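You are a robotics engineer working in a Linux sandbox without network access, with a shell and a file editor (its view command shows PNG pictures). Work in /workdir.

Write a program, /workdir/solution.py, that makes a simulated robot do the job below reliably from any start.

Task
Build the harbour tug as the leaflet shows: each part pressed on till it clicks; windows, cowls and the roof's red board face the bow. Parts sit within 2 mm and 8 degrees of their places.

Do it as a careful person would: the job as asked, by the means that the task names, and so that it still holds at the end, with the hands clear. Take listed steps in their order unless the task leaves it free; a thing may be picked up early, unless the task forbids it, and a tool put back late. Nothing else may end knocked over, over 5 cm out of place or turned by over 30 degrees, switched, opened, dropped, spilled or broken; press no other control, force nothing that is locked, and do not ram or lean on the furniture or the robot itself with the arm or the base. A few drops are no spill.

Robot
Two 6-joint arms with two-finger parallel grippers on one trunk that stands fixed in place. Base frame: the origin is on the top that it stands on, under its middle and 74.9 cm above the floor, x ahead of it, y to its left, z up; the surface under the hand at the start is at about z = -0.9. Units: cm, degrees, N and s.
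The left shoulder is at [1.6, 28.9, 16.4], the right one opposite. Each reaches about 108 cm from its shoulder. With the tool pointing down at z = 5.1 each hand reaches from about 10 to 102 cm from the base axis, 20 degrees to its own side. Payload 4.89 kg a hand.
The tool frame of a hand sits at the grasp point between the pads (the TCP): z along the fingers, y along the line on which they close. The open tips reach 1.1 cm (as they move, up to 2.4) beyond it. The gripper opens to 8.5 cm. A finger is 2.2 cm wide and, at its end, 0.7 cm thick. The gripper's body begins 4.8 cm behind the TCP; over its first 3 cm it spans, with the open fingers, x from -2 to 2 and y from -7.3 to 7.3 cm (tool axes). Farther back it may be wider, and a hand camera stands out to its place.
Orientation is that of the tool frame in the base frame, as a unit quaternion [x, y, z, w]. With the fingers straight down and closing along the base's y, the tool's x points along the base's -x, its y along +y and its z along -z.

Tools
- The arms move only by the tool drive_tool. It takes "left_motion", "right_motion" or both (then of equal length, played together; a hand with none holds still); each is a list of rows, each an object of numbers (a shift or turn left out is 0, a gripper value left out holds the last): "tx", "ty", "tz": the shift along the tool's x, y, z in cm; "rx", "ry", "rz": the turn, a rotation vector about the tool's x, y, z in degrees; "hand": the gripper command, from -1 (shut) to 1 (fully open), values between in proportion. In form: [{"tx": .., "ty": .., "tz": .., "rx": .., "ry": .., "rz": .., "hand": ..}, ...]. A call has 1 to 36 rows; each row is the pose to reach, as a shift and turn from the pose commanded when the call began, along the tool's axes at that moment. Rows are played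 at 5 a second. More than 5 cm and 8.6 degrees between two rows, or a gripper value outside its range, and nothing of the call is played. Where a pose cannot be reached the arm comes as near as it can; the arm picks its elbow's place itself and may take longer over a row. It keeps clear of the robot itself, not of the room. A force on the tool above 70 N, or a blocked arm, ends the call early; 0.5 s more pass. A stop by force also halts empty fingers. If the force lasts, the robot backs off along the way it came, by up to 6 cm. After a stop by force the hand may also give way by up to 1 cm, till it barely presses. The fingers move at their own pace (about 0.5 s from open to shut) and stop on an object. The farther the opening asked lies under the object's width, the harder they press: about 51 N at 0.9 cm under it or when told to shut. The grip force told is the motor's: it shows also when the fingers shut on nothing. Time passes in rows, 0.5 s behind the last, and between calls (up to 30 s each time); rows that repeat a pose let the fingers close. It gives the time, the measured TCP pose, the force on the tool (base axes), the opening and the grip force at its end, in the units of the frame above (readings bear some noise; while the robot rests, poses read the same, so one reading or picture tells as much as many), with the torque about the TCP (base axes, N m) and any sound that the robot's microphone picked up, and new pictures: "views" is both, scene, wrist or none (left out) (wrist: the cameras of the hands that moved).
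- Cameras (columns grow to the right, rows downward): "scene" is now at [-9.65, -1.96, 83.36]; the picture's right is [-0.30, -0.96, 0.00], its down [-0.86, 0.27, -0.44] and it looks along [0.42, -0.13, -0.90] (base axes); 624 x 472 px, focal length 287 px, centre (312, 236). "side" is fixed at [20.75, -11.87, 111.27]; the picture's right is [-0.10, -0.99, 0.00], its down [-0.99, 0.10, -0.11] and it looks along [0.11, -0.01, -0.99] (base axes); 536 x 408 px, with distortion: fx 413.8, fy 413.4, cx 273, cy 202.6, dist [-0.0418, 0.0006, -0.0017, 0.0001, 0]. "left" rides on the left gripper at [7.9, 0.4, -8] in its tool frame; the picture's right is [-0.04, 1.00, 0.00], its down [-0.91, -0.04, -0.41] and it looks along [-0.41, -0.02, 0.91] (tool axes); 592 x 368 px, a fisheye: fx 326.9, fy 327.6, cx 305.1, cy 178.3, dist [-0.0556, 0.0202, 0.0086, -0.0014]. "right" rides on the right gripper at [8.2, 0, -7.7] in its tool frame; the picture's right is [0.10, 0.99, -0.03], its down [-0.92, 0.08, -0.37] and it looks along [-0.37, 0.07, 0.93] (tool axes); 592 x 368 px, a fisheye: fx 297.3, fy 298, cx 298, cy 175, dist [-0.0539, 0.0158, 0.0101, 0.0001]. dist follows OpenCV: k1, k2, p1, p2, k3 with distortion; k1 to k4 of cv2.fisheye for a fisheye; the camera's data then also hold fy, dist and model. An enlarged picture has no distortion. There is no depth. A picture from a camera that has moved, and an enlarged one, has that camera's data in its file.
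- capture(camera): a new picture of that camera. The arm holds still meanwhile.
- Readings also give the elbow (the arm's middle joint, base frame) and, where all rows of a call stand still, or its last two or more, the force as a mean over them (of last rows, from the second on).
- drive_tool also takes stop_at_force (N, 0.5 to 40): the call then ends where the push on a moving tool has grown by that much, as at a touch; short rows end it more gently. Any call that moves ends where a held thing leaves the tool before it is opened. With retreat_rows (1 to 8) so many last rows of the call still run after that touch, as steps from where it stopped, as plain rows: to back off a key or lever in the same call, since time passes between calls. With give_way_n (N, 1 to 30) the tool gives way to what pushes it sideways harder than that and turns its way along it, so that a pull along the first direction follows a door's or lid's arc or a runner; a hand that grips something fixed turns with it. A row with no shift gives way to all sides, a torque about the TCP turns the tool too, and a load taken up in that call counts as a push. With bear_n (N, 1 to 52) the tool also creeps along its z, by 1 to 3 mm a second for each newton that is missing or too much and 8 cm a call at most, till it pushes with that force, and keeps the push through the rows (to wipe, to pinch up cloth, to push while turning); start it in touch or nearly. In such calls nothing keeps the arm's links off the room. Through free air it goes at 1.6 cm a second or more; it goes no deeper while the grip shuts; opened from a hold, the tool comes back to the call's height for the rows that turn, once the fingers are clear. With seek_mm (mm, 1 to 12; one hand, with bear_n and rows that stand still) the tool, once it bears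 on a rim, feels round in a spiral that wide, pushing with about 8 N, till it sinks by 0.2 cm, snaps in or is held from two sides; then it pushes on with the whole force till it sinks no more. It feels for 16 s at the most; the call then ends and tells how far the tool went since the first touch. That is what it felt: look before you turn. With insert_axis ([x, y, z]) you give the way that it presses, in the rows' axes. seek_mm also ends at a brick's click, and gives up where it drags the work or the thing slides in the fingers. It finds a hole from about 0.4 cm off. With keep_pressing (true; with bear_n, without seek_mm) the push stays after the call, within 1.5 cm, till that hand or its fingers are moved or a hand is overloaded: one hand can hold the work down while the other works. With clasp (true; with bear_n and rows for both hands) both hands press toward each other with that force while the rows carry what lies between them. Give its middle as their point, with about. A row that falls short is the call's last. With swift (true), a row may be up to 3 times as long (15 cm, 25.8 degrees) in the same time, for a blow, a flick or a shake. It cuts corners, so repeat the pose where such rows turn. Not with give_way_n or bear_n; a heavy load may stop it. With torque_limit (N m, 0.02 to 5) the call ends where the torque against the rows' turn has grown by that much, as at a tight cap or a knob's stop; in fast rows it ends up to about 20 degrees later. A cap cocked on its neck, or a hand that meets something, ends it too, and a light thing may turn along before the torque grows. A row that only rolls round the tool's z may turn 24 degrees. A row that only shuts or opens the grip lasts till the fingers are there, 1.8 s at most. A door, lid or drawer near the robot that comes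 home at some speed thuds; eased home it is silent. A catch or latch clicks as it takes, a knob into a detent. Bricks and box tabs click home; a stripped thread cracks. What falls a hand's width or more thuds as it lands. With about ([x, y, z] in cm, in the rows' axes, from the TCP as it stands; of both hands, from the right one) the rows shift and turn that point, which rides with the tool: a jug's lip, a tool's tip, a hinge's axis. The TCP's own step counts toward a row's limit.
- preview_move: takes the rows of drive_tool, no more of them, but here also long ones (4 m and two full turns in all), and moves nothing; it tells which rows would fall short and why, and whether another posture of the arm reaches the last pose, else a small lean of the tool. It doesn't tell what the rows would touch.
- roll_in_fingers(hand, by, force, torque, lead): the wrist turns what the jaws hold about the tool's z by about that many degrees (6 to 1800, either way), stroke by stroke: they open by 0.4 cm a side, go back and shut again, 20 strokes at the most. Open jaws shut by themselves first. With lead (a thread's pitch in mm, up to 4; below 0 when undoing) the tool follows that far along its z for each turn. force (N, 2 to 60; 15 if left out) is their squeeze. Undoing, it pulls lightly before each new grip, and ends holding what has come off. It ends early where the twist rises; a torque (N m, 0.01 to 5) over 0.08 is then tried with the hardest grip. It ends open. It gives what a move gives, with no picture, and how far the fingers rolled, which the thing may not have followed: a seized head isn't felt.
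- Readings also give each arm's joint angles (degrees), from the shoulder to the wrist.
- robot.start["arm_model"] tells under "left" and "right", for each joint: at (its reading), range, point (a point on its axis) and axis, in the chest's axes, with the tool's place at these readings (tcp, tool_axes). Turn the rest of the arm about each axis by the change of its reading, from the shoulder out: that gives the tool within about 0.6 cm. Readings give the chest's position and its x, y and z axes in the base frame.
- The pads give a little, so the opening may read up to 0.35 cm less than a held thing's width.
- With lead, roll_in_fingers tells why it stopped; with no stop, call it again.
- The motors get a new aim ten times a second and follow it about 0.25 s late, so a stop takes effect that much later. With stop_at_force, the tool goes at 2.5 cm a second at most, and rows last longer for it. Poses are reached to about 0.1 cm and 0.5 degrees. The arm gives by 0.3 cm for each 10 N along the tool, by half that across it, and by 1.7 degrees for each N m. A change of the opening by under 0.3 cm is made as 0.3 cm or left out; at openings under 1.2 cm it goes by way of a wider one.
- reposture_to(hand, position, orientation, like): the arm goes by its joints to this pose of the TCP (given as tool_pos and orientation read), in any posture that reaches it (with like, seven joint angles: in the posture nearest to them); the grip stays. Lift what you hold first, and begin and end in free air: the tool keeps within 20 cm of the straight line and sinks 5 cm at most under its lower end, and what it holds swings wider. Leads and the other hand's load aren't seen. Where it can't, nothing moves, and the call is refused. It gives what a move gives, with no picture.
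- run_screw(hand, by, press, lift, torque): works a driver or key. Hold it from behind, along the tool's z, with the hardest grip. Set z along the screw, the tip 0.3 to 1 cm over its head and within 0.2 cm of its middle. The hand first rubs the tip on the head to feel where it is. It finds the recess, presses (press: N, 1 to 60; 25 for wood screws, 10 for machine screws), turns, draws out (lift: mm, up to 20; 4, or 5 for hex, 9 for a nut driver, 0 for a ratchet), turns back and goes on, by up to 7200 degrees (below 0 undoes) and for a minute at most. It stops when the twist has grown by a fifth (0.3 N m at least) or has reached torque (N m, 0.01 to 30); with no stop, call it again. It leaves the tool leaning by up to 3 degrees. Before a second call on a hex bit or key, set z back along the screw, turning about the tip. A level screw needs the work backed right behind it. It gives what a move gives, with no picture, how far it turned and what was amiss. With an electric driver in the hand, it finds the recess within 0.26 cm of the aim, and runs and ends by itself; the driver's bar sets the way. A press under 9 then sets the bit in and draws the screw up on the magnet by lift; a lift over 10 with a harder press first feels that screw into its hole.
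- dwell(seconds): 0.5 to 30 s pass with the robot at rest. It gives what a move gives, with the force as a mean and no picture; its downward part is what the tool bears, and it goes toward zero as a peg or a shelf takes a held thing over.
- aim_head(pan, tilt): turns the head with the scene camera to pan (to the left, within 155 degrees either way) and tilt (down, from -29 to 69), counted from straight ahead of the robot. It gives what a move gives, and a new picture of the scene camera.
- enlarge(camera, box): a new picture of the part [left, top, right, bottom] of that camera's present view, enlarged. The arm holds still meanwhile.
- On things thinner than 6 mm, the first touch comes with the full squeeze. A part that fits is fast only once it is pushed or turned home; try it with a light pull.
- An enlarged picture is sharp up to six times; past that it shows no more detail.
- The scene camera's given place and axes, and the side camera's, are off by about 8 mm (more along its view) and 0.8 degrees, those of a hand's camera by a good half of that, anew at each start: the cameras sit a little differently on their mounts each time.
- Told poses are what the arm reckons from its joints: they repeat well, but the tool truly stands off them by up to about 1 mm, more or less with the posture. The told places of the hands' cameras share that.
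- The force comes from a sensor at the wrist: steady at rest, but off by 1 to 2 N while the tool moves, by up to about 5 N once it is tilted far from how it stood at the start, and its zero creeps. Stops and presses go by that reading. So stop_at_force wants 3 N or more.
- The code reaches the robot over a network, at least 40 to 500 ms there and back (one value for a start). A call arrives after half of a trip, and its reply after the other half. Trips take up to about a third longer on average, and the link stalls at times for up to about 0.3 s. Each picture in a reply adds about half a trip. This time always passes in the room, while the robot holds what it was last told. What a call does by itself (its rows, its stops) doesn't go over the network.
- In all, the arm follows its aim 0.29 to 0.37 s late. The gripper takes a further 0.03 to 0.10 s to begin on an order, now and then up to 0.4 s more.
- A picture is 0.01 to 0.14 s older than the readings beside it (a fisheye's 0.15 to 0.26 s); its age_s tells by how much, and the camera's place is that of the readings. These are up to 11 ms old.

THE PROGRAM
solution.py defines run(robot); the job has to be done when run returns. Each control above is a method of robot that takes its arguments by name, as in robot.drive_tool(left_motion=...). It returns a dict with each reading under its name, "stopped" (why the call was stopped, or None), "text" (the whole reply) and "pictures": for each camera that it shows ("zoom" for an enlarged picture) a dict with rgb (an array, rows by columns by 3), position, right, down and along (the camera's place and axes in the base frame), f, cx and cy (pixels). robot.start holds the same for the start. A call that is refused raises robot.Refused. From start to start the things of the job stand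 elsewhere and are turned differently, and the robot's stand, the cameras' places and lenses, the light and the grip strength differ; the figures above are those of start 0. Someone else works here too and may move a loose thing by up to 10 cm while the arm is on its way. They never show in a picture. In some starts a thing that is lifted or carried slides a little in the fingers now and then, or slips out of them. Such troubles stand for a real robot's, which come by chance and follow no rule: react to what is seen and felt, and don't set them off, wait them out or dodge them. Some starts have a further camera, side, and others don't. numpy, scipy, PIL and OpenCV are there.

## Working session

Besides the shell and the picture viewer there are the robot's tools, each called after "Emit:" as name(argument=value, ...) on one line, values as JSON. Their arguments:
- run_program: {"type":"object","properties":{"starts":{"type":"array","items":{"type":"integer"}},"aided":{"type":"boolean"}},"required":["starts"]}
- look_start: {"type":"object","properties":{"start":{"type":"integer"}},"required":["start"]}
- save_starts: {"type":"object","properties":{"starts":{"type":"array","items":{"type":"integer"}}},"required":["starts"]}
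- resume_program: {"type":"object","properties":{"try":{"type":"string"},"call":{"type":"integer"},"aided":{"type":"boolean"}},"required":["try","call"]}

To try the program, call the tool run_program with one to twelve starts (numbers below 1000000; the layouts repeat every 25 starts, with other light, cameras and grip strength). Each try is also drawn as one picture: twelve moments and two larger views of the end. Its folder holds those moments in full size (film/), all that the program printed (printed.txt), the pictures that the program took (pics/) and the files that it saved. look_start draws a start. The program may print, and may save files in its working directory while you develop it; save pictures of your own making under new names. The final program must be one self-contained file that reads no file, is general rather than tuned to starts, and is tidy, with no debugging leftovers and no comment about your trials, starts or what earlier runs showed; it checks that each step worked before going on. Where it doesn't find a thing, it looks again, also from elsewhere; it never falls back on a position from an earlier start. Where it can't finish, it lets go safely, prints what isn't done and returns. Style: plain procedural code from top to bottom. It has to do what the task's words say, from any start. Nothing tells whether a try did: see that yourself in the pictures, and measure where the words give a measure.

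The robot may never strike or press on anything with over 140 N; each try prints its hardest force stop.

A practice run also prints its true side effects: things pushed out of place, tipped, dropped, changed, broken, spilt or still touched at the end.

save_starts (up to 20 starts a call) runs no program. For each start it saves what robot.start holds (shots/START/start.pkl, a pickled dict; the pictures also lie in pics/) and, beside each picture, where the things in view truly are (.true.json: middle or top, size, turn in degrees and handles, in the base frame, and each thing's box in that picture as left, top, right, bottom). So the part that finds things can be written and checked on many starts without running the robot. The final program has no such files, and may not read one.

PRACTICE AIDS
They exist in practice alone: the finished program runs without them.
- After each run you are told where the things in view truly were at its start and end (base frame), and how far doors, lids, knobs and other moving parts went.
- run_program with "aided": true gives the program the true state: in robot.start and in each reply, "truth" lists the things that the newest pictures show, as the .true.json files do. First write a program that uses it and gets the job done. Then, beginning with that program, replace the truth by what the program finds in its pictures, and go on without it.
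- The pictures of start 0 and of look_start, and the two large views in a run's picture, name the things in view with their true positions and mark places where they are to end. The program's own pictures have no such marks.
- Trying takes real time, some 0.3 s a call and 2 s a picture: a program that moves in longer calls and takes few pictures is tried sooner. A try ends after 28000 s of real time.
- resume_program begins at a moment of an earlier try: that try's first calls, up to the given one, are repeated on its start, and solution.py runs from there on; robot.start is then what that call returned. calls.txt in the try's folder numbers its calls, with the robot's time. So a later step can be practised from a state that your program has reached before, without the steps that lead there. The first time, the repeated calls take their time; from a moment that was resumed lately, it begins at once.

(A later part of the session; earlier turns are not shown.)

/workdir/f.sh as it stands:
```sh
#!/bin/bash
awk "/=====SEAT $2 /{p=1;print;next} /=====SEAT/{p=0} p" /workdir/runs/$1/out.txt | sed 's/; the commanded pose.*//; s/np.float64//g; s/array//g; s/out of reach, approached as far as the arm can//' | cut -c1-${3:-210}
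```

```bash
cd /workdir && ./f.sh 036_start127 5 260; cat dev0.py dev1.py
```

```text
=====SEAT 5 windlass call 283 cpu 72
 #284 603.0 travel<look<inspect r 13 [21.4, -33.7, 9.91] F [-2.8, 1.3, 0.3] w 8.51
photo 62 look<inspect<locate right [ 20.86 -40.95   0.39] [ 27.72 -36.49  18.47] [  13.  -26.  147.  101.  111. -106.] cpu 72
 #287 611.8 travel<look<inspect r 36 [31.96, -32.08, 10.32] F [-2.9, 3.4, 1.0] w 8.51
 #288 616.0 travel<look<inspect r 17 [17.98, -30.61, 5.45] F [-4.3, 0.2, 0.2] w 8.51
photo 63 look<inspect<locate right [ 20.86 -40.95   0.39] [ 14.76 -30.25  16.01] [ 52.  -5. 151. 113. 131. -22.] cpu 72
INSPECT windlass [ 20.86 -40.95   0.39] -> [('windlass', ([ 20.9 , -41.02,   0.41]), (0.76), 0.76)]
PLAN fit windlass [ 20.9  -41.02   0.41] up [ 0.98  0.   -0.22] r 42/59 c2.9 play 0.6 slant 0.0 w 3.47 from [ 22.67 -40.16   2.79] to [25.5  -5.91  7.12]
 #291 624.1 travel<take_hold<pick_up r 26 [27.01, -37.05, 8.87] F [-2.5, 2.7, 0.5] w 4.03
 #292 627.5 travel<take_hold<pick_up r 13 [22.6, -40.17, 7.23] F [-3.2, 1.6, 0.4] w 4.03
photo 64 take_hold<pick_up<fill right [ 20.9  -41.02   0.41] [ 32.45 -35.23   7.71] [ -8.  -9. 143.  97. 112. 153.] cpu 74
   fit take_hold part sup 0.79 d [0.1  0.03 0.04] r [-0.1  0.6 -0. ]
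 #294 632.0 approach<take_hold<pick_up r 17 [22.82, -40.12, 2.87] F [-3.3, 2.3, 1.3] w 4.03
 #295 633.6 take_hold<pick_up<fill r 2 [22.82, -40.12, 2.87] F [-3.2, 1.6, 0.5] w 0.0
 #296 634.6 let_go<take_hold<pick_up r 1 [22.86, -40.14, 2.95] F [-3.5, 1.9, 0.5] w 2.94 stopped in row 1 (right hand): the force on the tool passed its limit at 119 N (the readings are from after the stop)
 #297 636.0 slide<let_go<take_hold r 3 [22.84, -40.11, 3.85] F [-3.0, 2.2, -0.7] w 2.94
!! TROUBLE pick_up the fingers did not close on the windlass
 #298 638.2 travel<travel<look r 7 [22.44, -41.24, 12.26] F [-1.4, 1.9, -0.4] w 2.94
 #299 639.6 travel<look<inspect r 1 [22.44, -41.24, 12.26] F [-1.4, 1.5, -0.4] w 8.51
 #301 640.9 travel<travel<look r 2 [22.51, -41.36, 12.28] F [-1.3, 1.5, -0.5] w 8.51
photo 65 look<inspect<locate right [ 21.   -41.     0.45] [ 32.7  -41.21  16.5 ] [-30. -35. 145.  90. 101. 152.] cpu 74
 #304 645.9 travel<look<inspect r 18 [24.24, -38.68, 11.74] F [-3.1, 0.2, 0.0] w 8.51
photo 66 look<inspect<locate right [ 21.   -41.     0.45] [ 21.34 -29.2   16.54] [ -1. -35. 149. 106. 114.  63.] cpu 75
INSPECT windlass [ 21.   -41.     0.45] -> [('windlass', ([ 20.75, -41.16,   0.41]), (0.81), 0.77)]
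PLAN fit windlass [ 20.75 -41.16   0.41] up [ 0.98 -0.   -0.21] r 42/59 c5.9 play 0.6 slant 0.0 w 3.47 from [ 22.52 -40.32   2.8 ] to [25.5  -5.91  7.12]
 #306 651.3 travel<take_hold<pick_up r 14 [22.5, -40.35, 7.35] F [-2.6, 1.9, 0.5] w 4.06
photo 67 take_hold<pick_up<fill right [ 20.75 -41.16   0.41] [ 32.37 -35.4    7.87] [ -9. -10. 143.  97. 112. 153.] cpu 76
   fit take_hold part sup 0.75 d [0.06 0.03 0.03] r [-0.  -0.   0.2]
 #308 655.9 approach<take_hold<pick_up r 17 [22.58, -40.26, 2.75] F [-3.6, 2.0, 1.2] w 4.06
 #309 657.3 take_hold<pick_up<fill r 2 [22.59, -40.26, 2.75] F [-3.2, 2.2, 1.5] w 3.49
 #310 659.8 slide<pick_up<fill r 9 [22.52, -40.22, 7.32] F [-3.2, 2.2, 0.0] w 3.49
 #312 665.4 travel<aim_at<fill r 23 [30.86, -20.68, 15.1] F [-5.2, 0.7, 0.4] w 3.49
 #313 668.9 travel<aim_at<fill r 14 [25.46, -6.0, 11.57] F [-5.6, 0.4, 0.8] w 3.49
photo 68 aim_at<fill<build right [25.5  -8.66  7.23] [25.64 -3.18 22.26] [ 58.  29.  95.  68. 117. -17.] cpu 76
   fit check_grip part sup 0.55 d [0.01 0.01 0.07] r [0.2 0.3 0.1]
   fit check_grip part sup 0.59 d [-0.05  0.02  0.14] r [ 0.  -0.1 -0.1]
   fit sight_boat boat sup 0.85 d [-0.05 -0.01  0.02] r [-0.   0.  -0.1]
GOAL [25.45 -5.95  7.16]
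 #315 672.4 touch_down<set_on_peg<fill r 11 [25.35, -5.98, 8.15] F [-5.6, 1.0, 0.6] w 3.49
 #316 675.0 touch_down<set_on_peg<fill r 14 [25.52, -6.0, 7.47] F [-5.6, 0.7, 1.7] w 3.49 stopped in row 10 (right hand): FORCE
 #317 676.3 bear_down<touch_down<set_on_peg r 3 [25.53, -6.0, 7.45] F [-5.5, 0.7, 5.0] w 3.49
 #318 677.7 bear_down<touch_down<set_on_peg r 3 [25.51, -6.0, 7.45] F [-4.4, -2.3, 1.2] w 3.49
TOUCH 0.29 [ 0.08 -0.05] [25.45 -5.95]
 #319 678.9 let_go<fill<build r 1 [25.51, -6.0, 7.45] F [-5.6, 0.7, 0.6] w 4.06
 #320 680.2 slide<let_go<fill r 3 [25.52, -5.0, 7.96] F [-5.3, -0.4, -0.3] w 4.06
 #321 684.0 travel<travel<hover_to_press r 15 [25.46, -8.73, 12.17] F [-0.7, 0.5, 0.5] w 4.06
 #322 685.4 travel<hover_to_press<press_home r 1 [25.47, -8.73, 12.17] F [-0.9, 0.4, 0.3] w 0.0
 #323 686.6 travel<travel<hover_to_press r 2 [25.56, -8.65, 12.16] F [-1.2, 0.4, 0.2] w 0.0
PRESSGOAL [25.5  -8.67  9.2 ]
photo 69 press_home<fill<build right [25.5  -8.66  5.86] [ 25.57 -16.51  19.92] [ 39.  -8. 133. 125.  90. -50.] cpu 77
   fit sight_boat boat sup 0.73 d [-0.04  0.04  0.04] r [-0. -0. -0.]
 #325 690.6 approach<press_home<fill r 18 [25.51, -8.67, 9.39] F [-1.8, 0.9, 1.0] w 0.0 stopped in row 15 (right hand): FORCE
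 #326 691.9 bear_down<press_home<fill r 3 [25.49, -8.67, 9.38] F [-0.7, 0.7, 5.2] w 0.0
 #327 693.3 bear_down<push_till_click<press_home r 3 [25.51, -8.65, 9.36] F [-2.2, -1.2, 16.4] w 0.0
 #328 694.7 bear_down<push_till_click<press_home r 3 [25.5, -8.65, 9.36] F [-0.7, -0.4, 18.8] w 0.0
 #329 696.0 bear_down<push_till_click<press_home r 3 [25.53, -8.68, 9.35] F [-2.0, 0.5, 23.5] w 0.0
 #330 697.4 bear_down<push_till_click<press_home r 3 [25.52, -8.68, 9.34] F [-0.8, 0.5, 31.2] w 0.0
 #331 698.8 bear_down<push_till_click<press_home r 3 [25.49, -8.68, 9.22] F [-0.9, -1.9, 34.2] w 0.0 heard: snap
 #332 700.1 bear_down<push_till_click<press_home r 3 [25.5, -8.68, 9.24] F [0.1, 0.6, 5.3] w 0.0
 #333 702.1 slide<press_home<fill r 6 [25.42, -8.73, 13.52] F [-1.0, 0.4, 0.0] w 0.0
import pickle,time,sys
np.set_printoptions(suppress=True,precision=2,linewidth=250)
OUT=[]; LOG=[]
def P(*a):
    if not OUT: OUT.append(open('out.txt','w'))
    print(*a,file=OUT[0],flush=True)
def stack():
    f=sys._getframe(2); n=[]
    while f:
        if f.f_code.co_name not in ('run','<module>','drive','wrapped','_run_code','_run_module_code','run_path','_run_module_as_main'): n.append(f.f_code.co_name)
        f=f.f_back
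    return '<'.join(n[:3])
class Spy:
    def __init__(s,r): s.r=r; s.start=r.start; s.Refused=r.Refused; s.n=0
    def __getattr__(s,name):
        def call(**k):
            r=getattr(s.r,name)(**k); s.n+=1
            if name=='preview_move' and 'short' in r['text']: P(' PREVIEW',r['text'][:200])
            if name=='drive_tool':
                h='left' if 'left_motion' in k else 'right'
                extra=[l.replace("the force on the tool changed by as much as was asked; the commanded pose now lies on the row's line, as far along as the tool got",'FORCE') for l in r['text'].split('\n') if not l.startswith(('left_','right_','chest','head','time_s','left joints','right joints','stops so far'))]
                P(' #%d'%s.n,r['time_s'],stack(),h[0],len(k[h+'_motion']),r[h+'_tool_pos'],'F',r[h+'_force'],'w',r[h+'_width'],*extra)
            return r
        return call
_ph=photograph
def photograph(hand,target,radius):
    v=_ph(hand,target,radius); v.n=len(LOG); d=dict(vars(v)); d.update(blurs={},target=target,tag=stack(),rgb=cv2.imencode('.webp',v.rgb,[cv2.IMWRITE_WEBP_QUALITY,101])[1],q={h:joints(h) for h in SIDE}); LOG.append(d)
    P('photo',v.n,d['tag'],hand,target,v.pose[:3,3],joints(hand).round(),'cpu',round(time.process_time())); return v
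def dump():
    pickle.dump(dict(log=LOG,**{k:v for k,v in vars(world).items() if k not in('robot','reading','kit') and not k.endswith('_model')}),open('log.pkl','wb'))


import traceback
_fe=fit_edges
def fit_edges(model,T,views,slack,reaches,others=()):
    U,s=_fe(model,T,views,slack,reaches,others); c=sys._getframe(1).f_code.co_name
    if c in('take_hold','check_grip','aim_at','press_home','track_hull','find_hull','sight_boat','check_seated'):
        at=model.middle if model not in [] and model is not world.peg_model else world.seat.pose[:3,3]
        P('   fit',c,'boat' if model is world.peg_model else 'part','sup %.2f'%s,'d',spot(U,at)-spot(T,at),'r',rotation_vector(U@inv(T)).round(1))
        LOG[-1].setdefault('fits',[]).append((c,'boat' if model is world.peg_model else next((k for k,m in getattr(world,'kit',{}).items() if m is model),None),T,U,s))
    return U,s
def wrap(name,before=None,after=None):
    f=globals()[name]
    def wrapped(*a,**k):
        if before: before(*a,**k)
        try: r=f(*a,**k)
        except Trouble as e:
            if not hasattr(e,'said'): e.said=1; P('!! TROUBLE',name,e)
            raise
        if after: after(r,*a,**k)
        return r
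    globals()[name]=wrapped
def show_plan(tag):
    def f(pl,part,*a,**k):
        if not pl: P('PLAN',tag,'none',part.kind,part.middle,part.pose[2,:3]); return
        a,b=pl.source@pl.grasp,pl.target@pl.grasp
        P('PLAN',tag,part.kind,part.middle,'up',part.pose[2,:3],'%s %d/%d%s c%.1f play %.1f slant %.1f w %.2f'%(pl.hand[0],angle(a[:3,2],-Z),angle(b[:3,2],-Z),'v' if b[2,0]<-.1 else '',pl.cost,pl.play,pl.slant,pl.width),'from',a[:3,3],'to',b[:3,3])
    return f
def seat_start(seat): world.seat=seat; P('=====SEAT',[s is seat for s in world.seats].index(True),seat.kind,'call',world.robot.n,'cpu',round(time.process_time()))
wrap('fill',seat_start)
wrap('plan_fitting',None,show_plan('fit')); wrap('plan_detour',None,show_plan('detour'))
wrap('inspect',None,lambda r,p,*a:P('INSPECT',p.kind,p.middle,'->',[(f.kind,f.middle,round(f.support,2),round(float(f.votes),2)) for f in r]))
wrap('survey',None,lambda r,t:P('SURVEY',len(world.loose),[(p.kind[:5],*p.middle[:2].round().astype(int).tolist(),int(100*p.belief)) for p in sorted(world.loose,key=lambda p:p.kind)]))
wrap('scan',None,lambda r,t:P('SCAN',t,[(p.kind[:5],*p.middle[:2].round().astype(int).tolist(),int(100*p.belief)) for p in world.loose if apart(p.middle,t)<18],'HINTS',[(p.kind[:5],*p.middle[:2].round().astype(int).tolist(),int(100*p.votes)) for p in world.hints if apart(p.middle,t)<18]))
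wrap('set_on_peg',lambda home:P('GOAL',(home@inv(world.held.pose))[:3,3]))
wrap('touch_down',None,lambda r,h,g,s:P('TOUCH',round(r[2]-g[2,3],2),r[:2]-g[:2,3],g[:2,3]))
wrap('park',None,lambda r,h,s=None:P('PARK',h,s,world.rest[h]))
wrap('track_hull',lambda h:setattr(world,'h0',world.hull),lambda r,h:P('HULL',(world.hull-world.h0)[:2,3],rotation_vector(world.hull@inv(world.h0))[2].round(2)))
wrap('hover_to_press',None,lambda r,*a:P('PRESSGOAL',r[1][:3,3]))
wrap('window_match',None,lambda r,*a:P('WINDOWS',r))
wrap('calibrate',None,lambda r:P('CAL',world.hull[:3,3],rotation_vector(world.hull),world.scale))
for n in('drive','relay','pick_up','aim_at','press_home','recover','lay_down','carry_to','locate'): wrap(n)
def _note(v,*a): LOG[-1].update(hull=world.hull,filled=sum(s.filled for s in world.seats),held=world.held and dict(vars(world.held)),loose=[Record(**vars(p)) for p in world.loose],rest=dict(world.rest),done=[s.filled for s in world.seats])
wrap('photograph',None,_note)
def proof():
    try:
        t=spot(world.hull,(1,0,4)); eye=spot(world.hull,(24,0,22)); hand=nearer_hand(eye)
        fake=[Record(pose=shift(spot(world.hull,(23*np.cos(a),23*np.sin(a),24))),tool=np.eye(4)) for a in np.radians([70,110,150,180,-70,-110,-150])]
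        v=look(hand,t,9.5,29,49,fake); cv2.imwrite('proof.jpg',v.rgb[...,::-1]); use('left'); use('right')
    except Exception as e: P('no proof',e)
_run=run
def run(robot):
    try:
        _run(Spy(robot))
        if world.seats and world.seats[10].filled: proof()
    except Exception: P(traceback.format_exc()); raise
    finally:
        P('END cpu',round(time.process_time())); dump()
wrap('press_home',lambda seat,*a:P('PRESS',seat.kind) if seat.filled else None)
wrap('push_in_grip',lambda seat,l:P('GRIP',seat.kind,l)); wrap('mend',lambda *a:P('!! TROUBLE MEND'),lambda *a:P('!! TROUBLE MENDED owed',clicks_owed(),'missing',world.missing_clicks))
wrap('plan_hold',None,lambda r,*a:P('PRESSGOAL',(r.source@r.grasp)[:3,3]))
```

```bash
cd /workdir && cat vw.py; cat src/c_kit.py src/b_shapes.py; grep -n "def tip_reach" -A22 src/f_arm.py; rm -f pics/a.png; python vw.py runs/036_start127 500 '[63,64,65,66,67]' raw
```

```text
from lib import *
from PIL import Image
# usage: vw.py run size n[,n...] [raw]
V=loadrun(sys.argv[1]); build_kit(); sz=int(sys.argv[2]); ims=[]; last=None
for n in eval(sys.argv[3]):
    v=V[n]; k=sz/len(v.rgb); im=cv2.resize(v.rgb,(sz,sz),interpolation=cv2.INTER_AREA)
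    if v.filled!=last:
        for i,s in enumerate(world.seats): s.filled=i<v.filled
        model_boat(); last=v.filled
    world.held=v.held and Record(**v.held); done=set()
    for c,what,T,U,s in getattr(v,'fits',[])*(len(sys.argv)<5):
        if what is None or what in done: continue
        done.add(what); m=world.peg_model if what=='boat' else world.kit[what]
        if c=='check_grip': U=v.tool@U
        t=trace(m,U,v,.1,hand_cover(v)+[(world.body_model,U)] if what=='boat' else hand_cover(v)[:1],most=1500)
        if t:
            for a in ((t.at+.5)*k-.5).round().astype(int):
                if 0<=a.min() and a.max()<sz: im[a[1],a[0]]=(0,255,255) if what=='boat' else (255,0,255)
    cv2.putText(im,str(n),(3,14),0,.5,(255,255,0)); ims.append(im)
c=max(1,1280//sz); c=min(c,len(ims)); ims+=[0*ims[0]]*(-len(ims)%c)
Image.fromarray(np.vstack([np.hstack(ims[i:i+c]) for i in range(0,len(ims),c)])).save('pics/a.png')
print([(n,V[n].tag,V[n].hull[:3,3].round(2).tolist()) for n in eval(sys.argv[3])])
def round_socket(r):
    return turned('hole', [(r, -.012), (r, .05)])


def square_socket(hx, hy):
    return block('hole', hx, hy, -.012, .05)


def side_light(colour):
    return turned(colour, [(.66, 0), (.66, 1.83)]) + turned('brass', [(.69, 1.83), (.69, 1.98), (.19, 2.33)])


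PEG, CHAMFER = .59, .125
DECK_HEIGHT, BOARD_HEIGHT = 4.1, .9
HULL_PEGS = (pair(round_peg(.34, -16.33, 1.86, 0)) + round_peg(.34, 15.81, 0, 0)
             + square_peg(.98, 1.96, -12.41, 0, 0) + square_peg(.88, 1.76, -8, 0, 0)
             + pair(square_peg(.88, .35, -2.33, 4.41, 0)) + square_peg(6.37, 2.06, 2.08, 0, 0)
             + square_peg(.54, 1.28, 12.27, 0, 0))
PLINTH = block('brown', 20.3, 7.62, -DECK_HEIGHT, -2.93, .09) + block('water', 19.76, 7.05, -2.93, -2.58, .09)
RAIL = np.array([(-18.28, 0), (-18, 1.67), (-17, 3.32), (-16, 4.18), (-15, 4.69), (-13.5, 5.11), (-12, 5.34),
                 (-8, 5.57), (0, 5.67), (4, 5.57), (7, 5.34), (10, 4.83), (12, 4.28), (14, 3.5), (16, 2.44),
                 (17.5, 1.31), (18.25, .55), (18.38, 0)])
RAIL_HEIGHT, RAIL_WIDTH = .61, .34

# Per kind of part: its solids, the marks that are painted on them, and in how many ways it fits its
# peg (0 for a round part).
KIT = {
    'bollard': (turned('black', [(.66, 0), (.66, 1.77)]) + turned('black', [(.78, 1.77), (.78, 2.1), (.48, 2.25)]),
                round_socket(.38), 0),
    'life raft': (block('slate', 1.26, .73, 0, .86) + turned('white', [(.71, -1.36), (.71, 1.36)], 'x', (0, 0, 1.55)),
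                  pair(turned('red', [(.73, .61), (.73, .77)], 'x', (0, 0, 1.55)), (-1, 1, 1))
                  + square_socket(.93, .42), 2),
    'windlass': (block('red', .98, 1.7, 0, .92) + cheeks('red', [(.92, .92), (.66, 2.2), (.35, 2.42)], 1.32, 1.7)
                 + turned('black', [(.54, -1.32), (.54, 1.32)], 'y', (0, 0, 1.71)),
                 square_socket(.59, 1.32), 2),
    'hatch': (block('slate', 1.55, 2.53, 0, 1.27) + square_peg(.39, 1.27, 0, 0, 1.27),
              pair(block('black', .11, 2.37, 1, 1.31, 1.27), (-1, 1, 1)) + square_socket(1.04, 2.02), 2),
    'winch': (block('green', 1.36, 2.24, 0, .95) + cheeks('green', [(1.28, .95), (1, 2.73), (.63, 3.02)], 1.86, 2.24)
              + turned('rope', [(.8, -1.86), (.8, 1.86)], 'y', (0, 0, 1.98)),
              square_socket(.94, 1.82), 2),
    'lifeboat': (block('brown', .75, 1.64, 0, .73) + block('orange', .02, 2.91, 1.6, 1.94)
                 + mirrored('orange', [(0, 2.32, 2.25), (0, 2.95, 1.94), (.74, 2.06, 1.94), (1.06, .78, 1.94),
                                       (0, 2.79, 1.15), (.69, 1.96, 1.15), (1, .75, 1.15), (0, 2.18, .73)]),
                 square_socket(.43, 1.33), 2),
    'deckhouse': (block('white', 7.34, 2.73, 0, 2.74) + pair(block('white', 1.26, 1.1, 2.36, 2.74, 4.31, 3.79))
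                  + square_peg(1.57, 1.57, 4.51, 0, 2.74) + round_peg(.88, -1.18, 0, 2.74)
                  + pair(square_peg(.35, .35, -5.69, 1.76, 2.74)) + pair(round_peg(.34, 4.31, 4.02, 2.74)),
                  pair(block('brown', .5, .02, .02, 2.17, .34, 2.73)) + square_socket(6.43, 2.12), 1),
    'cowl': (block('white', .62, .62, 0, 1.35) + turned('white', [(.47, 1.35), (.47, 2.7)])
             + turned('white', [(.25, -.6), (.56, -.31), (.63, .2), (.72, .58)], 'x', (0, 0, 3.04)),
             turned('red', [(.63, .55), (.63, .63)], 'x', (0, 0, 3.04)) + square_socket(.41, .41), 1),
    'red light': (side_light('red'), round_socket(.39), 0),
    'green light': (side_light('lime'), round_socket(.39), 0),
    'wheelhouse': (block('teak', 2.14, 2.14, 0, 2.74) + square_peg(1.57, 1.57, 0, 0, 2.74),
                   pair(block('glass', .5, .02, 1.21, 2.27, 1.37, 2.14) + block('glass', .5, .02, 1.21, 2.27, 0, 2.14)
                        + block('glass', .02, .5, 1.21, 2.27, 2.14, 1.24))
                   + block('glass', .02, .5, 1.21, 2.27, 2.14) + square_socket(1.63, 1.63), 1),
    'smokestack': (turned('yellow', [(1.46, 0), (1.46, 3.91)]) + round_peg(.78, 0, 0, 3.91),
                   turned('red', [(1.48, 2.55), (1.48, 3.32)]) + round_socket(.95), 0),
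    'roof': (block('white', 2.54, 2.54, 0, 1.08) + square_peg(.34, .34, -1.47, 0, 1.08) + round_peg(.34, 1.47, 0, 1.08),
             block('red', .24, 2.25, .03, 1.1, 2.32) + square_socket(1.63, 1.63), 1),
    'crown': (turned('black', [(1.57, 0), (1.57, 1.26)]), turned('black', [(1.09, 1), (1.09, 1.28)]) + round_socket(.85), 0),
    'beacon': (turned('slate', [(.7, 0), (.7, 1.27)]) + turned('amber', [(.61, 1.27), (.6, 1.87), (.38, 2.25)]),
               round_socket(.41), 0),
    'mast': (block('yellow', .62, .62, 0, 1.53) + turned('yellow', [(.35, 1.53), (.18, 7.61)], sides=12)
             + turned('yellow', [(.3, 2), (.3, 3.6)], sides=12)
             + turned('brass', [(.24, 7.61), (.24, 8.05), (.17, 8.13)], sides=12)
             + turned('yellow', [(.12, -1.76), (.12, 1.76)], 'y', (0, 0, 5.66), 12),
             square_socket(.41, .41), 2),
}

# The leaflet's steps: each part, what it stands on, and its place there.
LEAFLET = [
    [('bollard', 'hull', (-16.33, 1.86, 0)), ('bollard', 'hull', (-16.33, -1.86, 0)), ('bollard', 'hull', (15.81, 0, 0))],
    [('life raft', 'hull', (-2.33, 4.41, 0)), ('life raft', 'hull', (-2.33, -4.41, 0))],
    [('windlass', 'hull', (12.27, 0, 0)), ('hatch', 'hull', (-12.41, 0, 0))],
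    [('winch', 'hull', (-8, 0, 0)), ('lifeboat', 'hatch', (0, 0, 1.27))],
    [('deckhouse', 'hull', (2.08, 0, 0))],
    [('cowl', 'deckhouse', (-5.69, 1.76, 2.74)), ('cowl', 'deckhouse', (-5.69, -1.76, 2.74))],
    [('red light', 'deckhouse', (4.31, 4.02, 2.74)), ('green light', 'deckhouse', (4.31, -4.02, 2.74))],
    [('wheelhouse', 'deckhouse', (4.51, 0, 2.74)), ('smokestack', 'deckhouse', (-1.18, 0, 2.74))],
    [('roof', 'wheelhouse', (0, 0, 2.74)), ('crown', 'smokestack', (0, 0, 3.91))],
    [('mast', 'roof', (-1.47, 0, 1.08)), ('beacon', 'roof', (1.47, 0, 1.08))],
]


# ---------------------------------------------------------------- models

def levelled(T, like):
    """A pose with the height and the lean of another."""
    return pose((swing(T[:3, 2], like[:3, 2]) @ T)[:3, :3], (*T[:2, 3], like[2, 3]))


# ---------------------------------------------------------------- the kit
# A shape is a list of convex solids, each a colour and its corners. A part's frame lies in
# the middle of its socket's mouth, with x to the bow and z up.

CORNERS = np.array(list(product((-1., 1.), repeat=3)))
DIRECTIONS = unit([np.tan(np.radians(a)) for a in product(range(-45, 46, 15), repeat=3) if 45 in np.abs(a)])


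def block(colour, hx, hy, low, high, x=0, y=0):
    return [(colour, CORNERS * (hx, hy, (high - low) / 2) + (x, y, (high + low) / 2))]


def turned(colour, profile, axis='z', at=(0, 0, 0), sides=20):
    """A solid of revolution from pairs of radius and height."""
    a = np.arange(sides) * 2 * np.pi / sides
    points = np.vstack([np.c_[r * np.cos(a), r * np.sin(a), 0 * a + h] for r, h in profile])
    return [(colour, points[:, {'x': [2, 1, 0], 'y': [1, 2, 0], 'z': [0, 1, 2]}[axis]] + at)]


def mirrored(colour, points):
    """A solid from the corners of one quarter of it."""
    return [(colour, np.vstack([np.multiply(points, (a, b, 1)) for a in (1, -1) for b in (1, -1)]))]


def pair(solids, mirror=(1, -1, 1)):
    return solids + [(colour, points * mirror) for colour, points in solids]


def cheeks(colour, outline, inner, outer):
    return pair([(colour, np.array([(s * x, y, z) for x, z in outline for s in (1, -1) for y in (inner, outer)]))])


def round_peg(r, x, y, z):
    return turned('peg', [(r, 0), (r, PEG - CHAMFER), (r - CHAMFER, PEG)], at=(x, y, z))


def square_peg(hx, hy, x, y, z):
    (_, points), = mirrored('peg', [(hx, hy, 0), (hx, hy, PEG - CHAMFER), (hx - CHAMFER, hy - CHAMFER, PEG)])
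    return [('peg', points + (x, y, z))]


81:def tip_reach(opening):
82-    """How far the finger tips lie beyond the grasp point."""
83-    return np.sqrt(5.75 ** 2 - (opening / 2 - .57) ** 2) - 3.3
84-
85-
86-def finger_boxes(narrow, wide):
87-    """The room that the fingers take up between two openings."""
88-    a, b, near, far = narrow / 2, wide / 2, tip_reach(wide), tip_reach(narrow)
89-    finger = np.array([box((-PAD_HALF, a, near - PAD_LENGTH), (PAD_HALF, b + .78, far)),
90-                       box((-.8, a + .7, near - PAD_LENGTH), (.8, b + 1.35, far - .6)),
91-                       bar((0, b + .9, near - 1.25), (0, b + 2.7, near - 4.6), X, 1.1, .55),
92-                       box((-1.5, a + .05, near - 6), (1.5, b + 2.9, far - 3.6)),
93-                       bar((0, b + 2.2, near - 5), (0, 6.2, -8), X, 2, 1.1)])
94-    return np.concatenate([finger, turn(Z, 180) @ finger])
95-
96-
97-PALM = np.array([box((-2.2, -4, -10), (2.2, 4, -4.6)), box((-2.2, -7.5, -9.7), (2.2, 7.5, -6.5)),
98-                 box((-6, -3.2, -12.5), (3.9, 3.2, -7.4)), box((3.5, -2.1, -12.5), (10.4, 2.3, -7))])
99-
100-
101-def hand_boxes(narrow, wide):
102-    return np.concatenate([finger_boxes(narrow, wide), PALM])
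103-
[(63, 'look<inspect<locate', [25.53, 3.87, 4.5]), (64, 'take_hold<pick_up<fill', [25.53, 3.87, 4.5]), (65, 'look<inspect<locate', [25.53, 3.87, 4.5]), (66, 'look<inspect<locate', [25.53, 3.87, 4.5]), (67, 'take_hold<pick_up<fill', [25.53, 3.87, 4.5])]
```

View /workdir/pics/a.png

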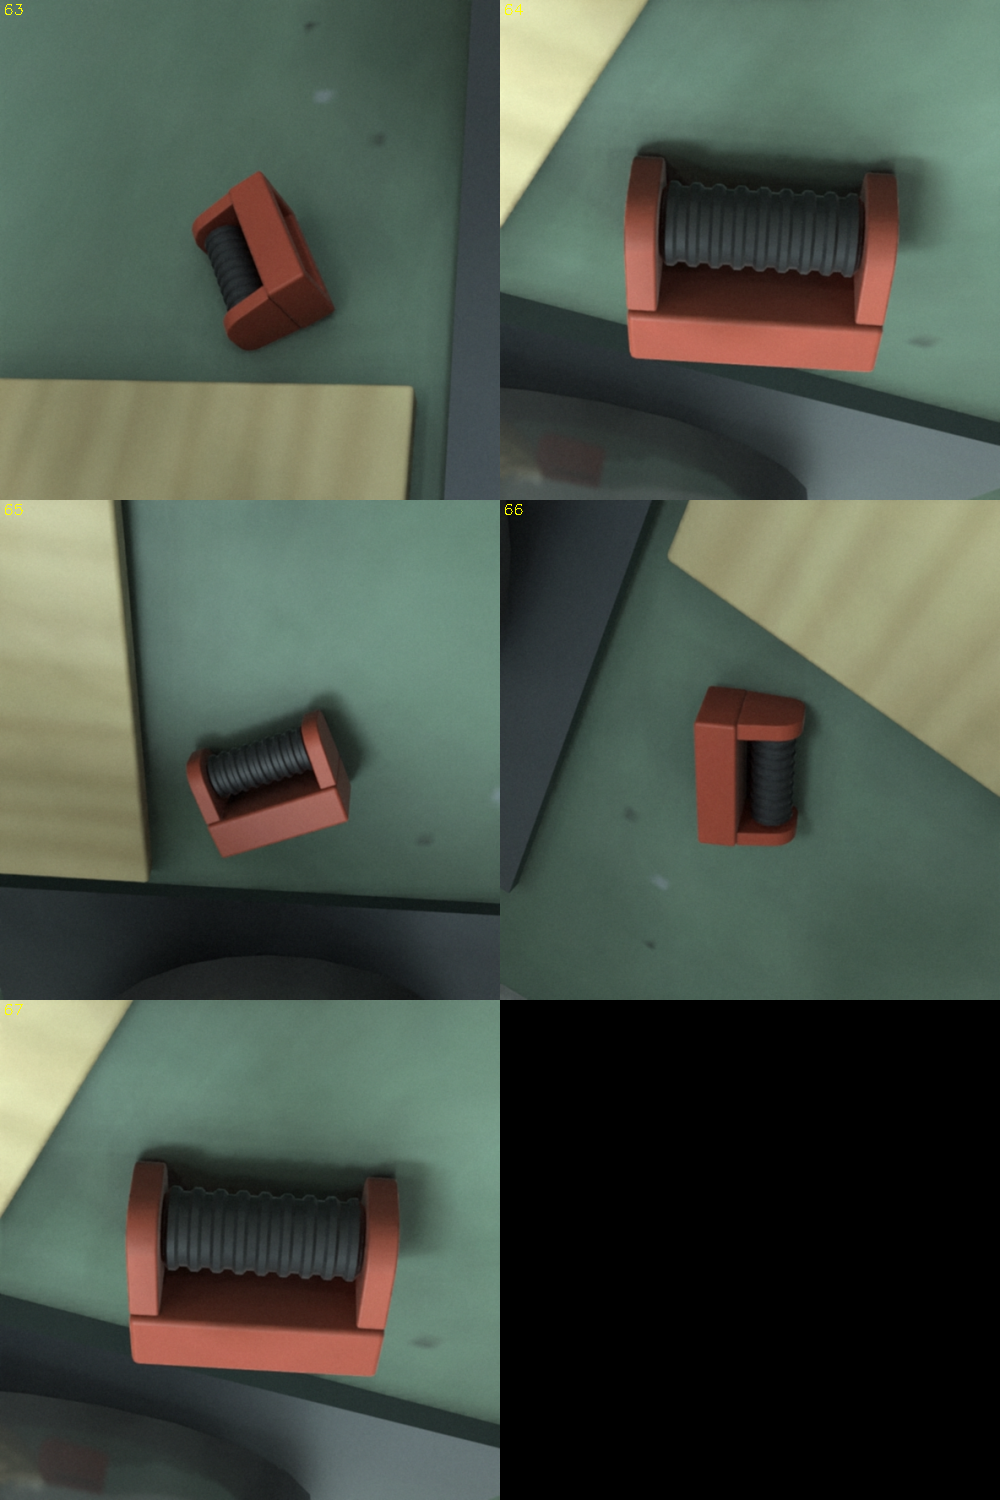

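```bash
cd /workdir && cat > t40.py <<'E'
import glob,re,collections,sys
rows=[]
for f in sorted(glob.glob('runs/0[23]*_start*/out.txt')):
    n=int(f.split('/')[1][:3])
    if n<int(sys.argv[1]): continue
    cur=None
    for l in open(f):
        m=re.match(r'PLAN (fit|detour) (?!none)(.*?) \[.*up \[(.*?)\] (\w) (\d+)/(\d+)v? c(\S+) play (\S+) slant (\S+) w (\S+)',l)
        if m:
            cur=dict(run=f.split('/')[1],type=m[1],kind=m[2],up=m[3],a=int(m[5]),b=int(m[6]),c=float(m[7]),play=m[8],slant=m[9],w=float(m[10]),out='ok'); rows.append(cur)
        elif l.startswith('=====SEAT'): cur=None
        elif l.startswith('!! TROUBLE') and cur and cur['out']=='ok' and 'MEND' not in l:
            cur['out']=l.strip()[11:].replace(cur['kind'],'X')
print(len(rows))
bins=[-9,-1,0,1,2,3,4,6,99]
for t in('fit','detour'):
  for a,b in zip(bins,bins[1:]):
    r=[x for x in rows if a<=x['c']<b and x['type']==t]
    print(t,a,b,len(r),dict(collections.Counter(x['out'].split(' ',1)[-1][:28] for x in r)))
for x in rows:
    if 'close' in x['out'] or 'in the way' in x['out']: print(*x.values())
E
python t40.py 22
```

```text
911
fit -9 -1 180 {'the X slipped out of the fin': 6, 'ok': 169, 'the arm has no free way': 1, 'the X is no longer where it ': 1, 'the X holds on its peg': 2, 'the deckhouse cannot be reac': 1}
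fit -1 0 64 {'the X slipped out of the fin': 2, 'ok': 55, 'the X holds on its peg': 4, 'the X is no longer where it ': 1, 'the arm has no free way': 1, 'the X does not sit well betw': 1}
fit 0 1 118 {'the X slipped out of the fin': 5, 'ok': 108, 'the arm has no free way': 1, 'the X is no longer where it ': 2, 'the peg for the X is not whe': 1, 'the fingers did not close on': 1}
fit 1 2 234 {'ok': 215, 'the X slipped out of the fin': 9, 'something is in the way of g': 3, 'the arm has no free way': 3, 'the red light cannot be reac': 1, 'the fingers did not close on': 2, 'the X is no longer where it ': 1}
fit 2 3 68 {'the arm has no free way': 2, 'the X slipped out of the fin': 7, 'ok': 52, 'the X does not stand on its ': 1, 'the fingers did not close on': 2, 'the roof cannot be reached f': 1, 'the deckhouse cannot be reac': 1, 'something is in the way of g': 1, 'the peg for the X is not whe': 1}
fit 3 4 23 {'the X slipped out of the fin': 1, 'something is in the way of g': 2, 'the arm has no free way': 2, 'ok': 17, 'the deckhouse cannot be reac': 1}
fit 4 6 7 {'the arm has no free way': 2, 'ok': 4, 'something is in the way of g': 1}
fit 6 99 7 {'the arm has no free way': 1, 'the X slipped out of the fin': 1, 'ok': 3, 'something is in the way of g': 2}
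detour -9 -1 5 {'ok': 5}
detour -1 0 31 {'ok': 30, 'the arm has no free way': 1}
detour 0 1 33 {'ok': 30, 'the X is no longer where it ': 1, 'the fingers did not close on': 2}
detour 1 2 29 {'ok': 25, 'the arm has no free way': 3, 'the X slipped out of the fin': 1}
detour 2 3 22 {'the arm has no free way': 3, 'ok': 18, 'the X slipped out of the fin': 1}
detour 3 4 35 {'something is in the way of g': 2, 'ok': 28, 'the arm has no free way': 1, 'the X is no longer where it ': 2, 'the X slipped out of the fin': 1, 'the fingers did not close on': 1}
detour 4 6 22 {'ok': 17, 'the arm has no free way': 3, 'the X slipped out of the fin': 1, 'the fingers did not close on': 1}
detour 6 99 33 {'ok': 24, 'the X is no longer where it ': 3, 'the arm has no free way': 3, 'the X could not be fitted': 1, 'something is in the way of g': 2}
022_start102 detour beacon  0.89 -0.46  0.   0 0 3.0 1.2 0.0 2.3 pick_up something is in the way of grasping the X
024_start100 fit windlass  0.98  0.   -0.21 56 44 1.8 1.2 0.0 3.41 pick_up something is in the way of grasping the X
024_start100 fit windlass  0.98  0.   -0.2  56 45 3.8 1.2 0.0 3.41 pick_up something is in the way of grasping the X
024_start103 fit mast -1.    0.01 -0.05 32 59 2.0 1.2 0.0 1.25 pick_up the fingers did not close on the X
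034_start117 fit bollard -0.98  0.18  0.07 56 29 1.6 1.2 0.0 1.52 pick_up the fingers did not close on the X
034_start121 fit bollard -0.88 -0.48  0.05 57 30 2.3 1.2 0.0 1.47 pick_up something is in the way of grasping the X
036_start122 detour cowl  1.   -0.01 -0.01 38 36 4.5 1.8 0.0 1.18 pick_up the fingers did not close on the X
036_start125 fit windlass  0.98 -0.   -0.21 56 44 1.8 1.2 0.0 3.4 pick_up something is in the way of grasping the X
036_start125 fit windlass  0.98  0.   -0.21 57 45 3.8 1.2 0.0 3.4 pick_up something is in the way of grasping the X
036_start125 fit windlass  0.98  0.   -0.21 57 44 6.2 1.2 0.0 3.4 pick_up something is in the way of grasping the X
036_start125 fit windlass  0.98 -0.   -0.21 56 45 8.2 1.2 0.0 3.4 pick_up something is in the way of grasping the X
036_start126 fit bollard -0.45  0.89  0.06 48 37 1.9 0.6 0.0 1.53 pick_up something is in the way of grasping the X
036_start126 fit bollard -0.42  0.9   0.07 49 37 4.8 0.6 0.0 1.53 pick_up something is in the way of grasping the X
036_start126 fit windlass  0.98  0.   -0.19 56 44 1.9 1.2 0.0 3.33 pick_up the fingers did not close on the X
036_start127 fit windlass  0.98  0.   -0.22 42 59 2.9 0.6 0.0 3.47 pick_up the fingers did not close on the X
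036_start132 detour smokestack -0.9  -0.44 -0.   52 30 3.8 0.6 0.0 3.73 pick_up something is in the way of grasping the X
036_start132 detour smokestack -0.88 -0.47  0.   52 52 6.4 0.6 0.0 3.73 pick_up something is in the way of grasping the X
036_start132 detour smokestack -0.91 -0.42  0.   38 60 11.8 0.6 0.0 3.73 pick_up something is in the way of grasping the X
036_start133 detour cowl  0.05 -1.    0.03 20 67 0.6 0.6 0.0 1.26 pick_up the fingers did not close on the X
036_start133 detour cowl  0.05 -1.    0.03 6 6 3.6 1.2 0.0 1.26 pick_up the fingers did not close on the X
036_start133 detour cowl  0.05 -1.    0.03 35 52 0.7 1.2 0.0 1.26 pick_up the fingers did not close on the X
036_start134 fit cowl  0.06 -1.    0.03 50 37 0.8 1.2 0.0 1.25 pick_up the fingers did not close on the X
```

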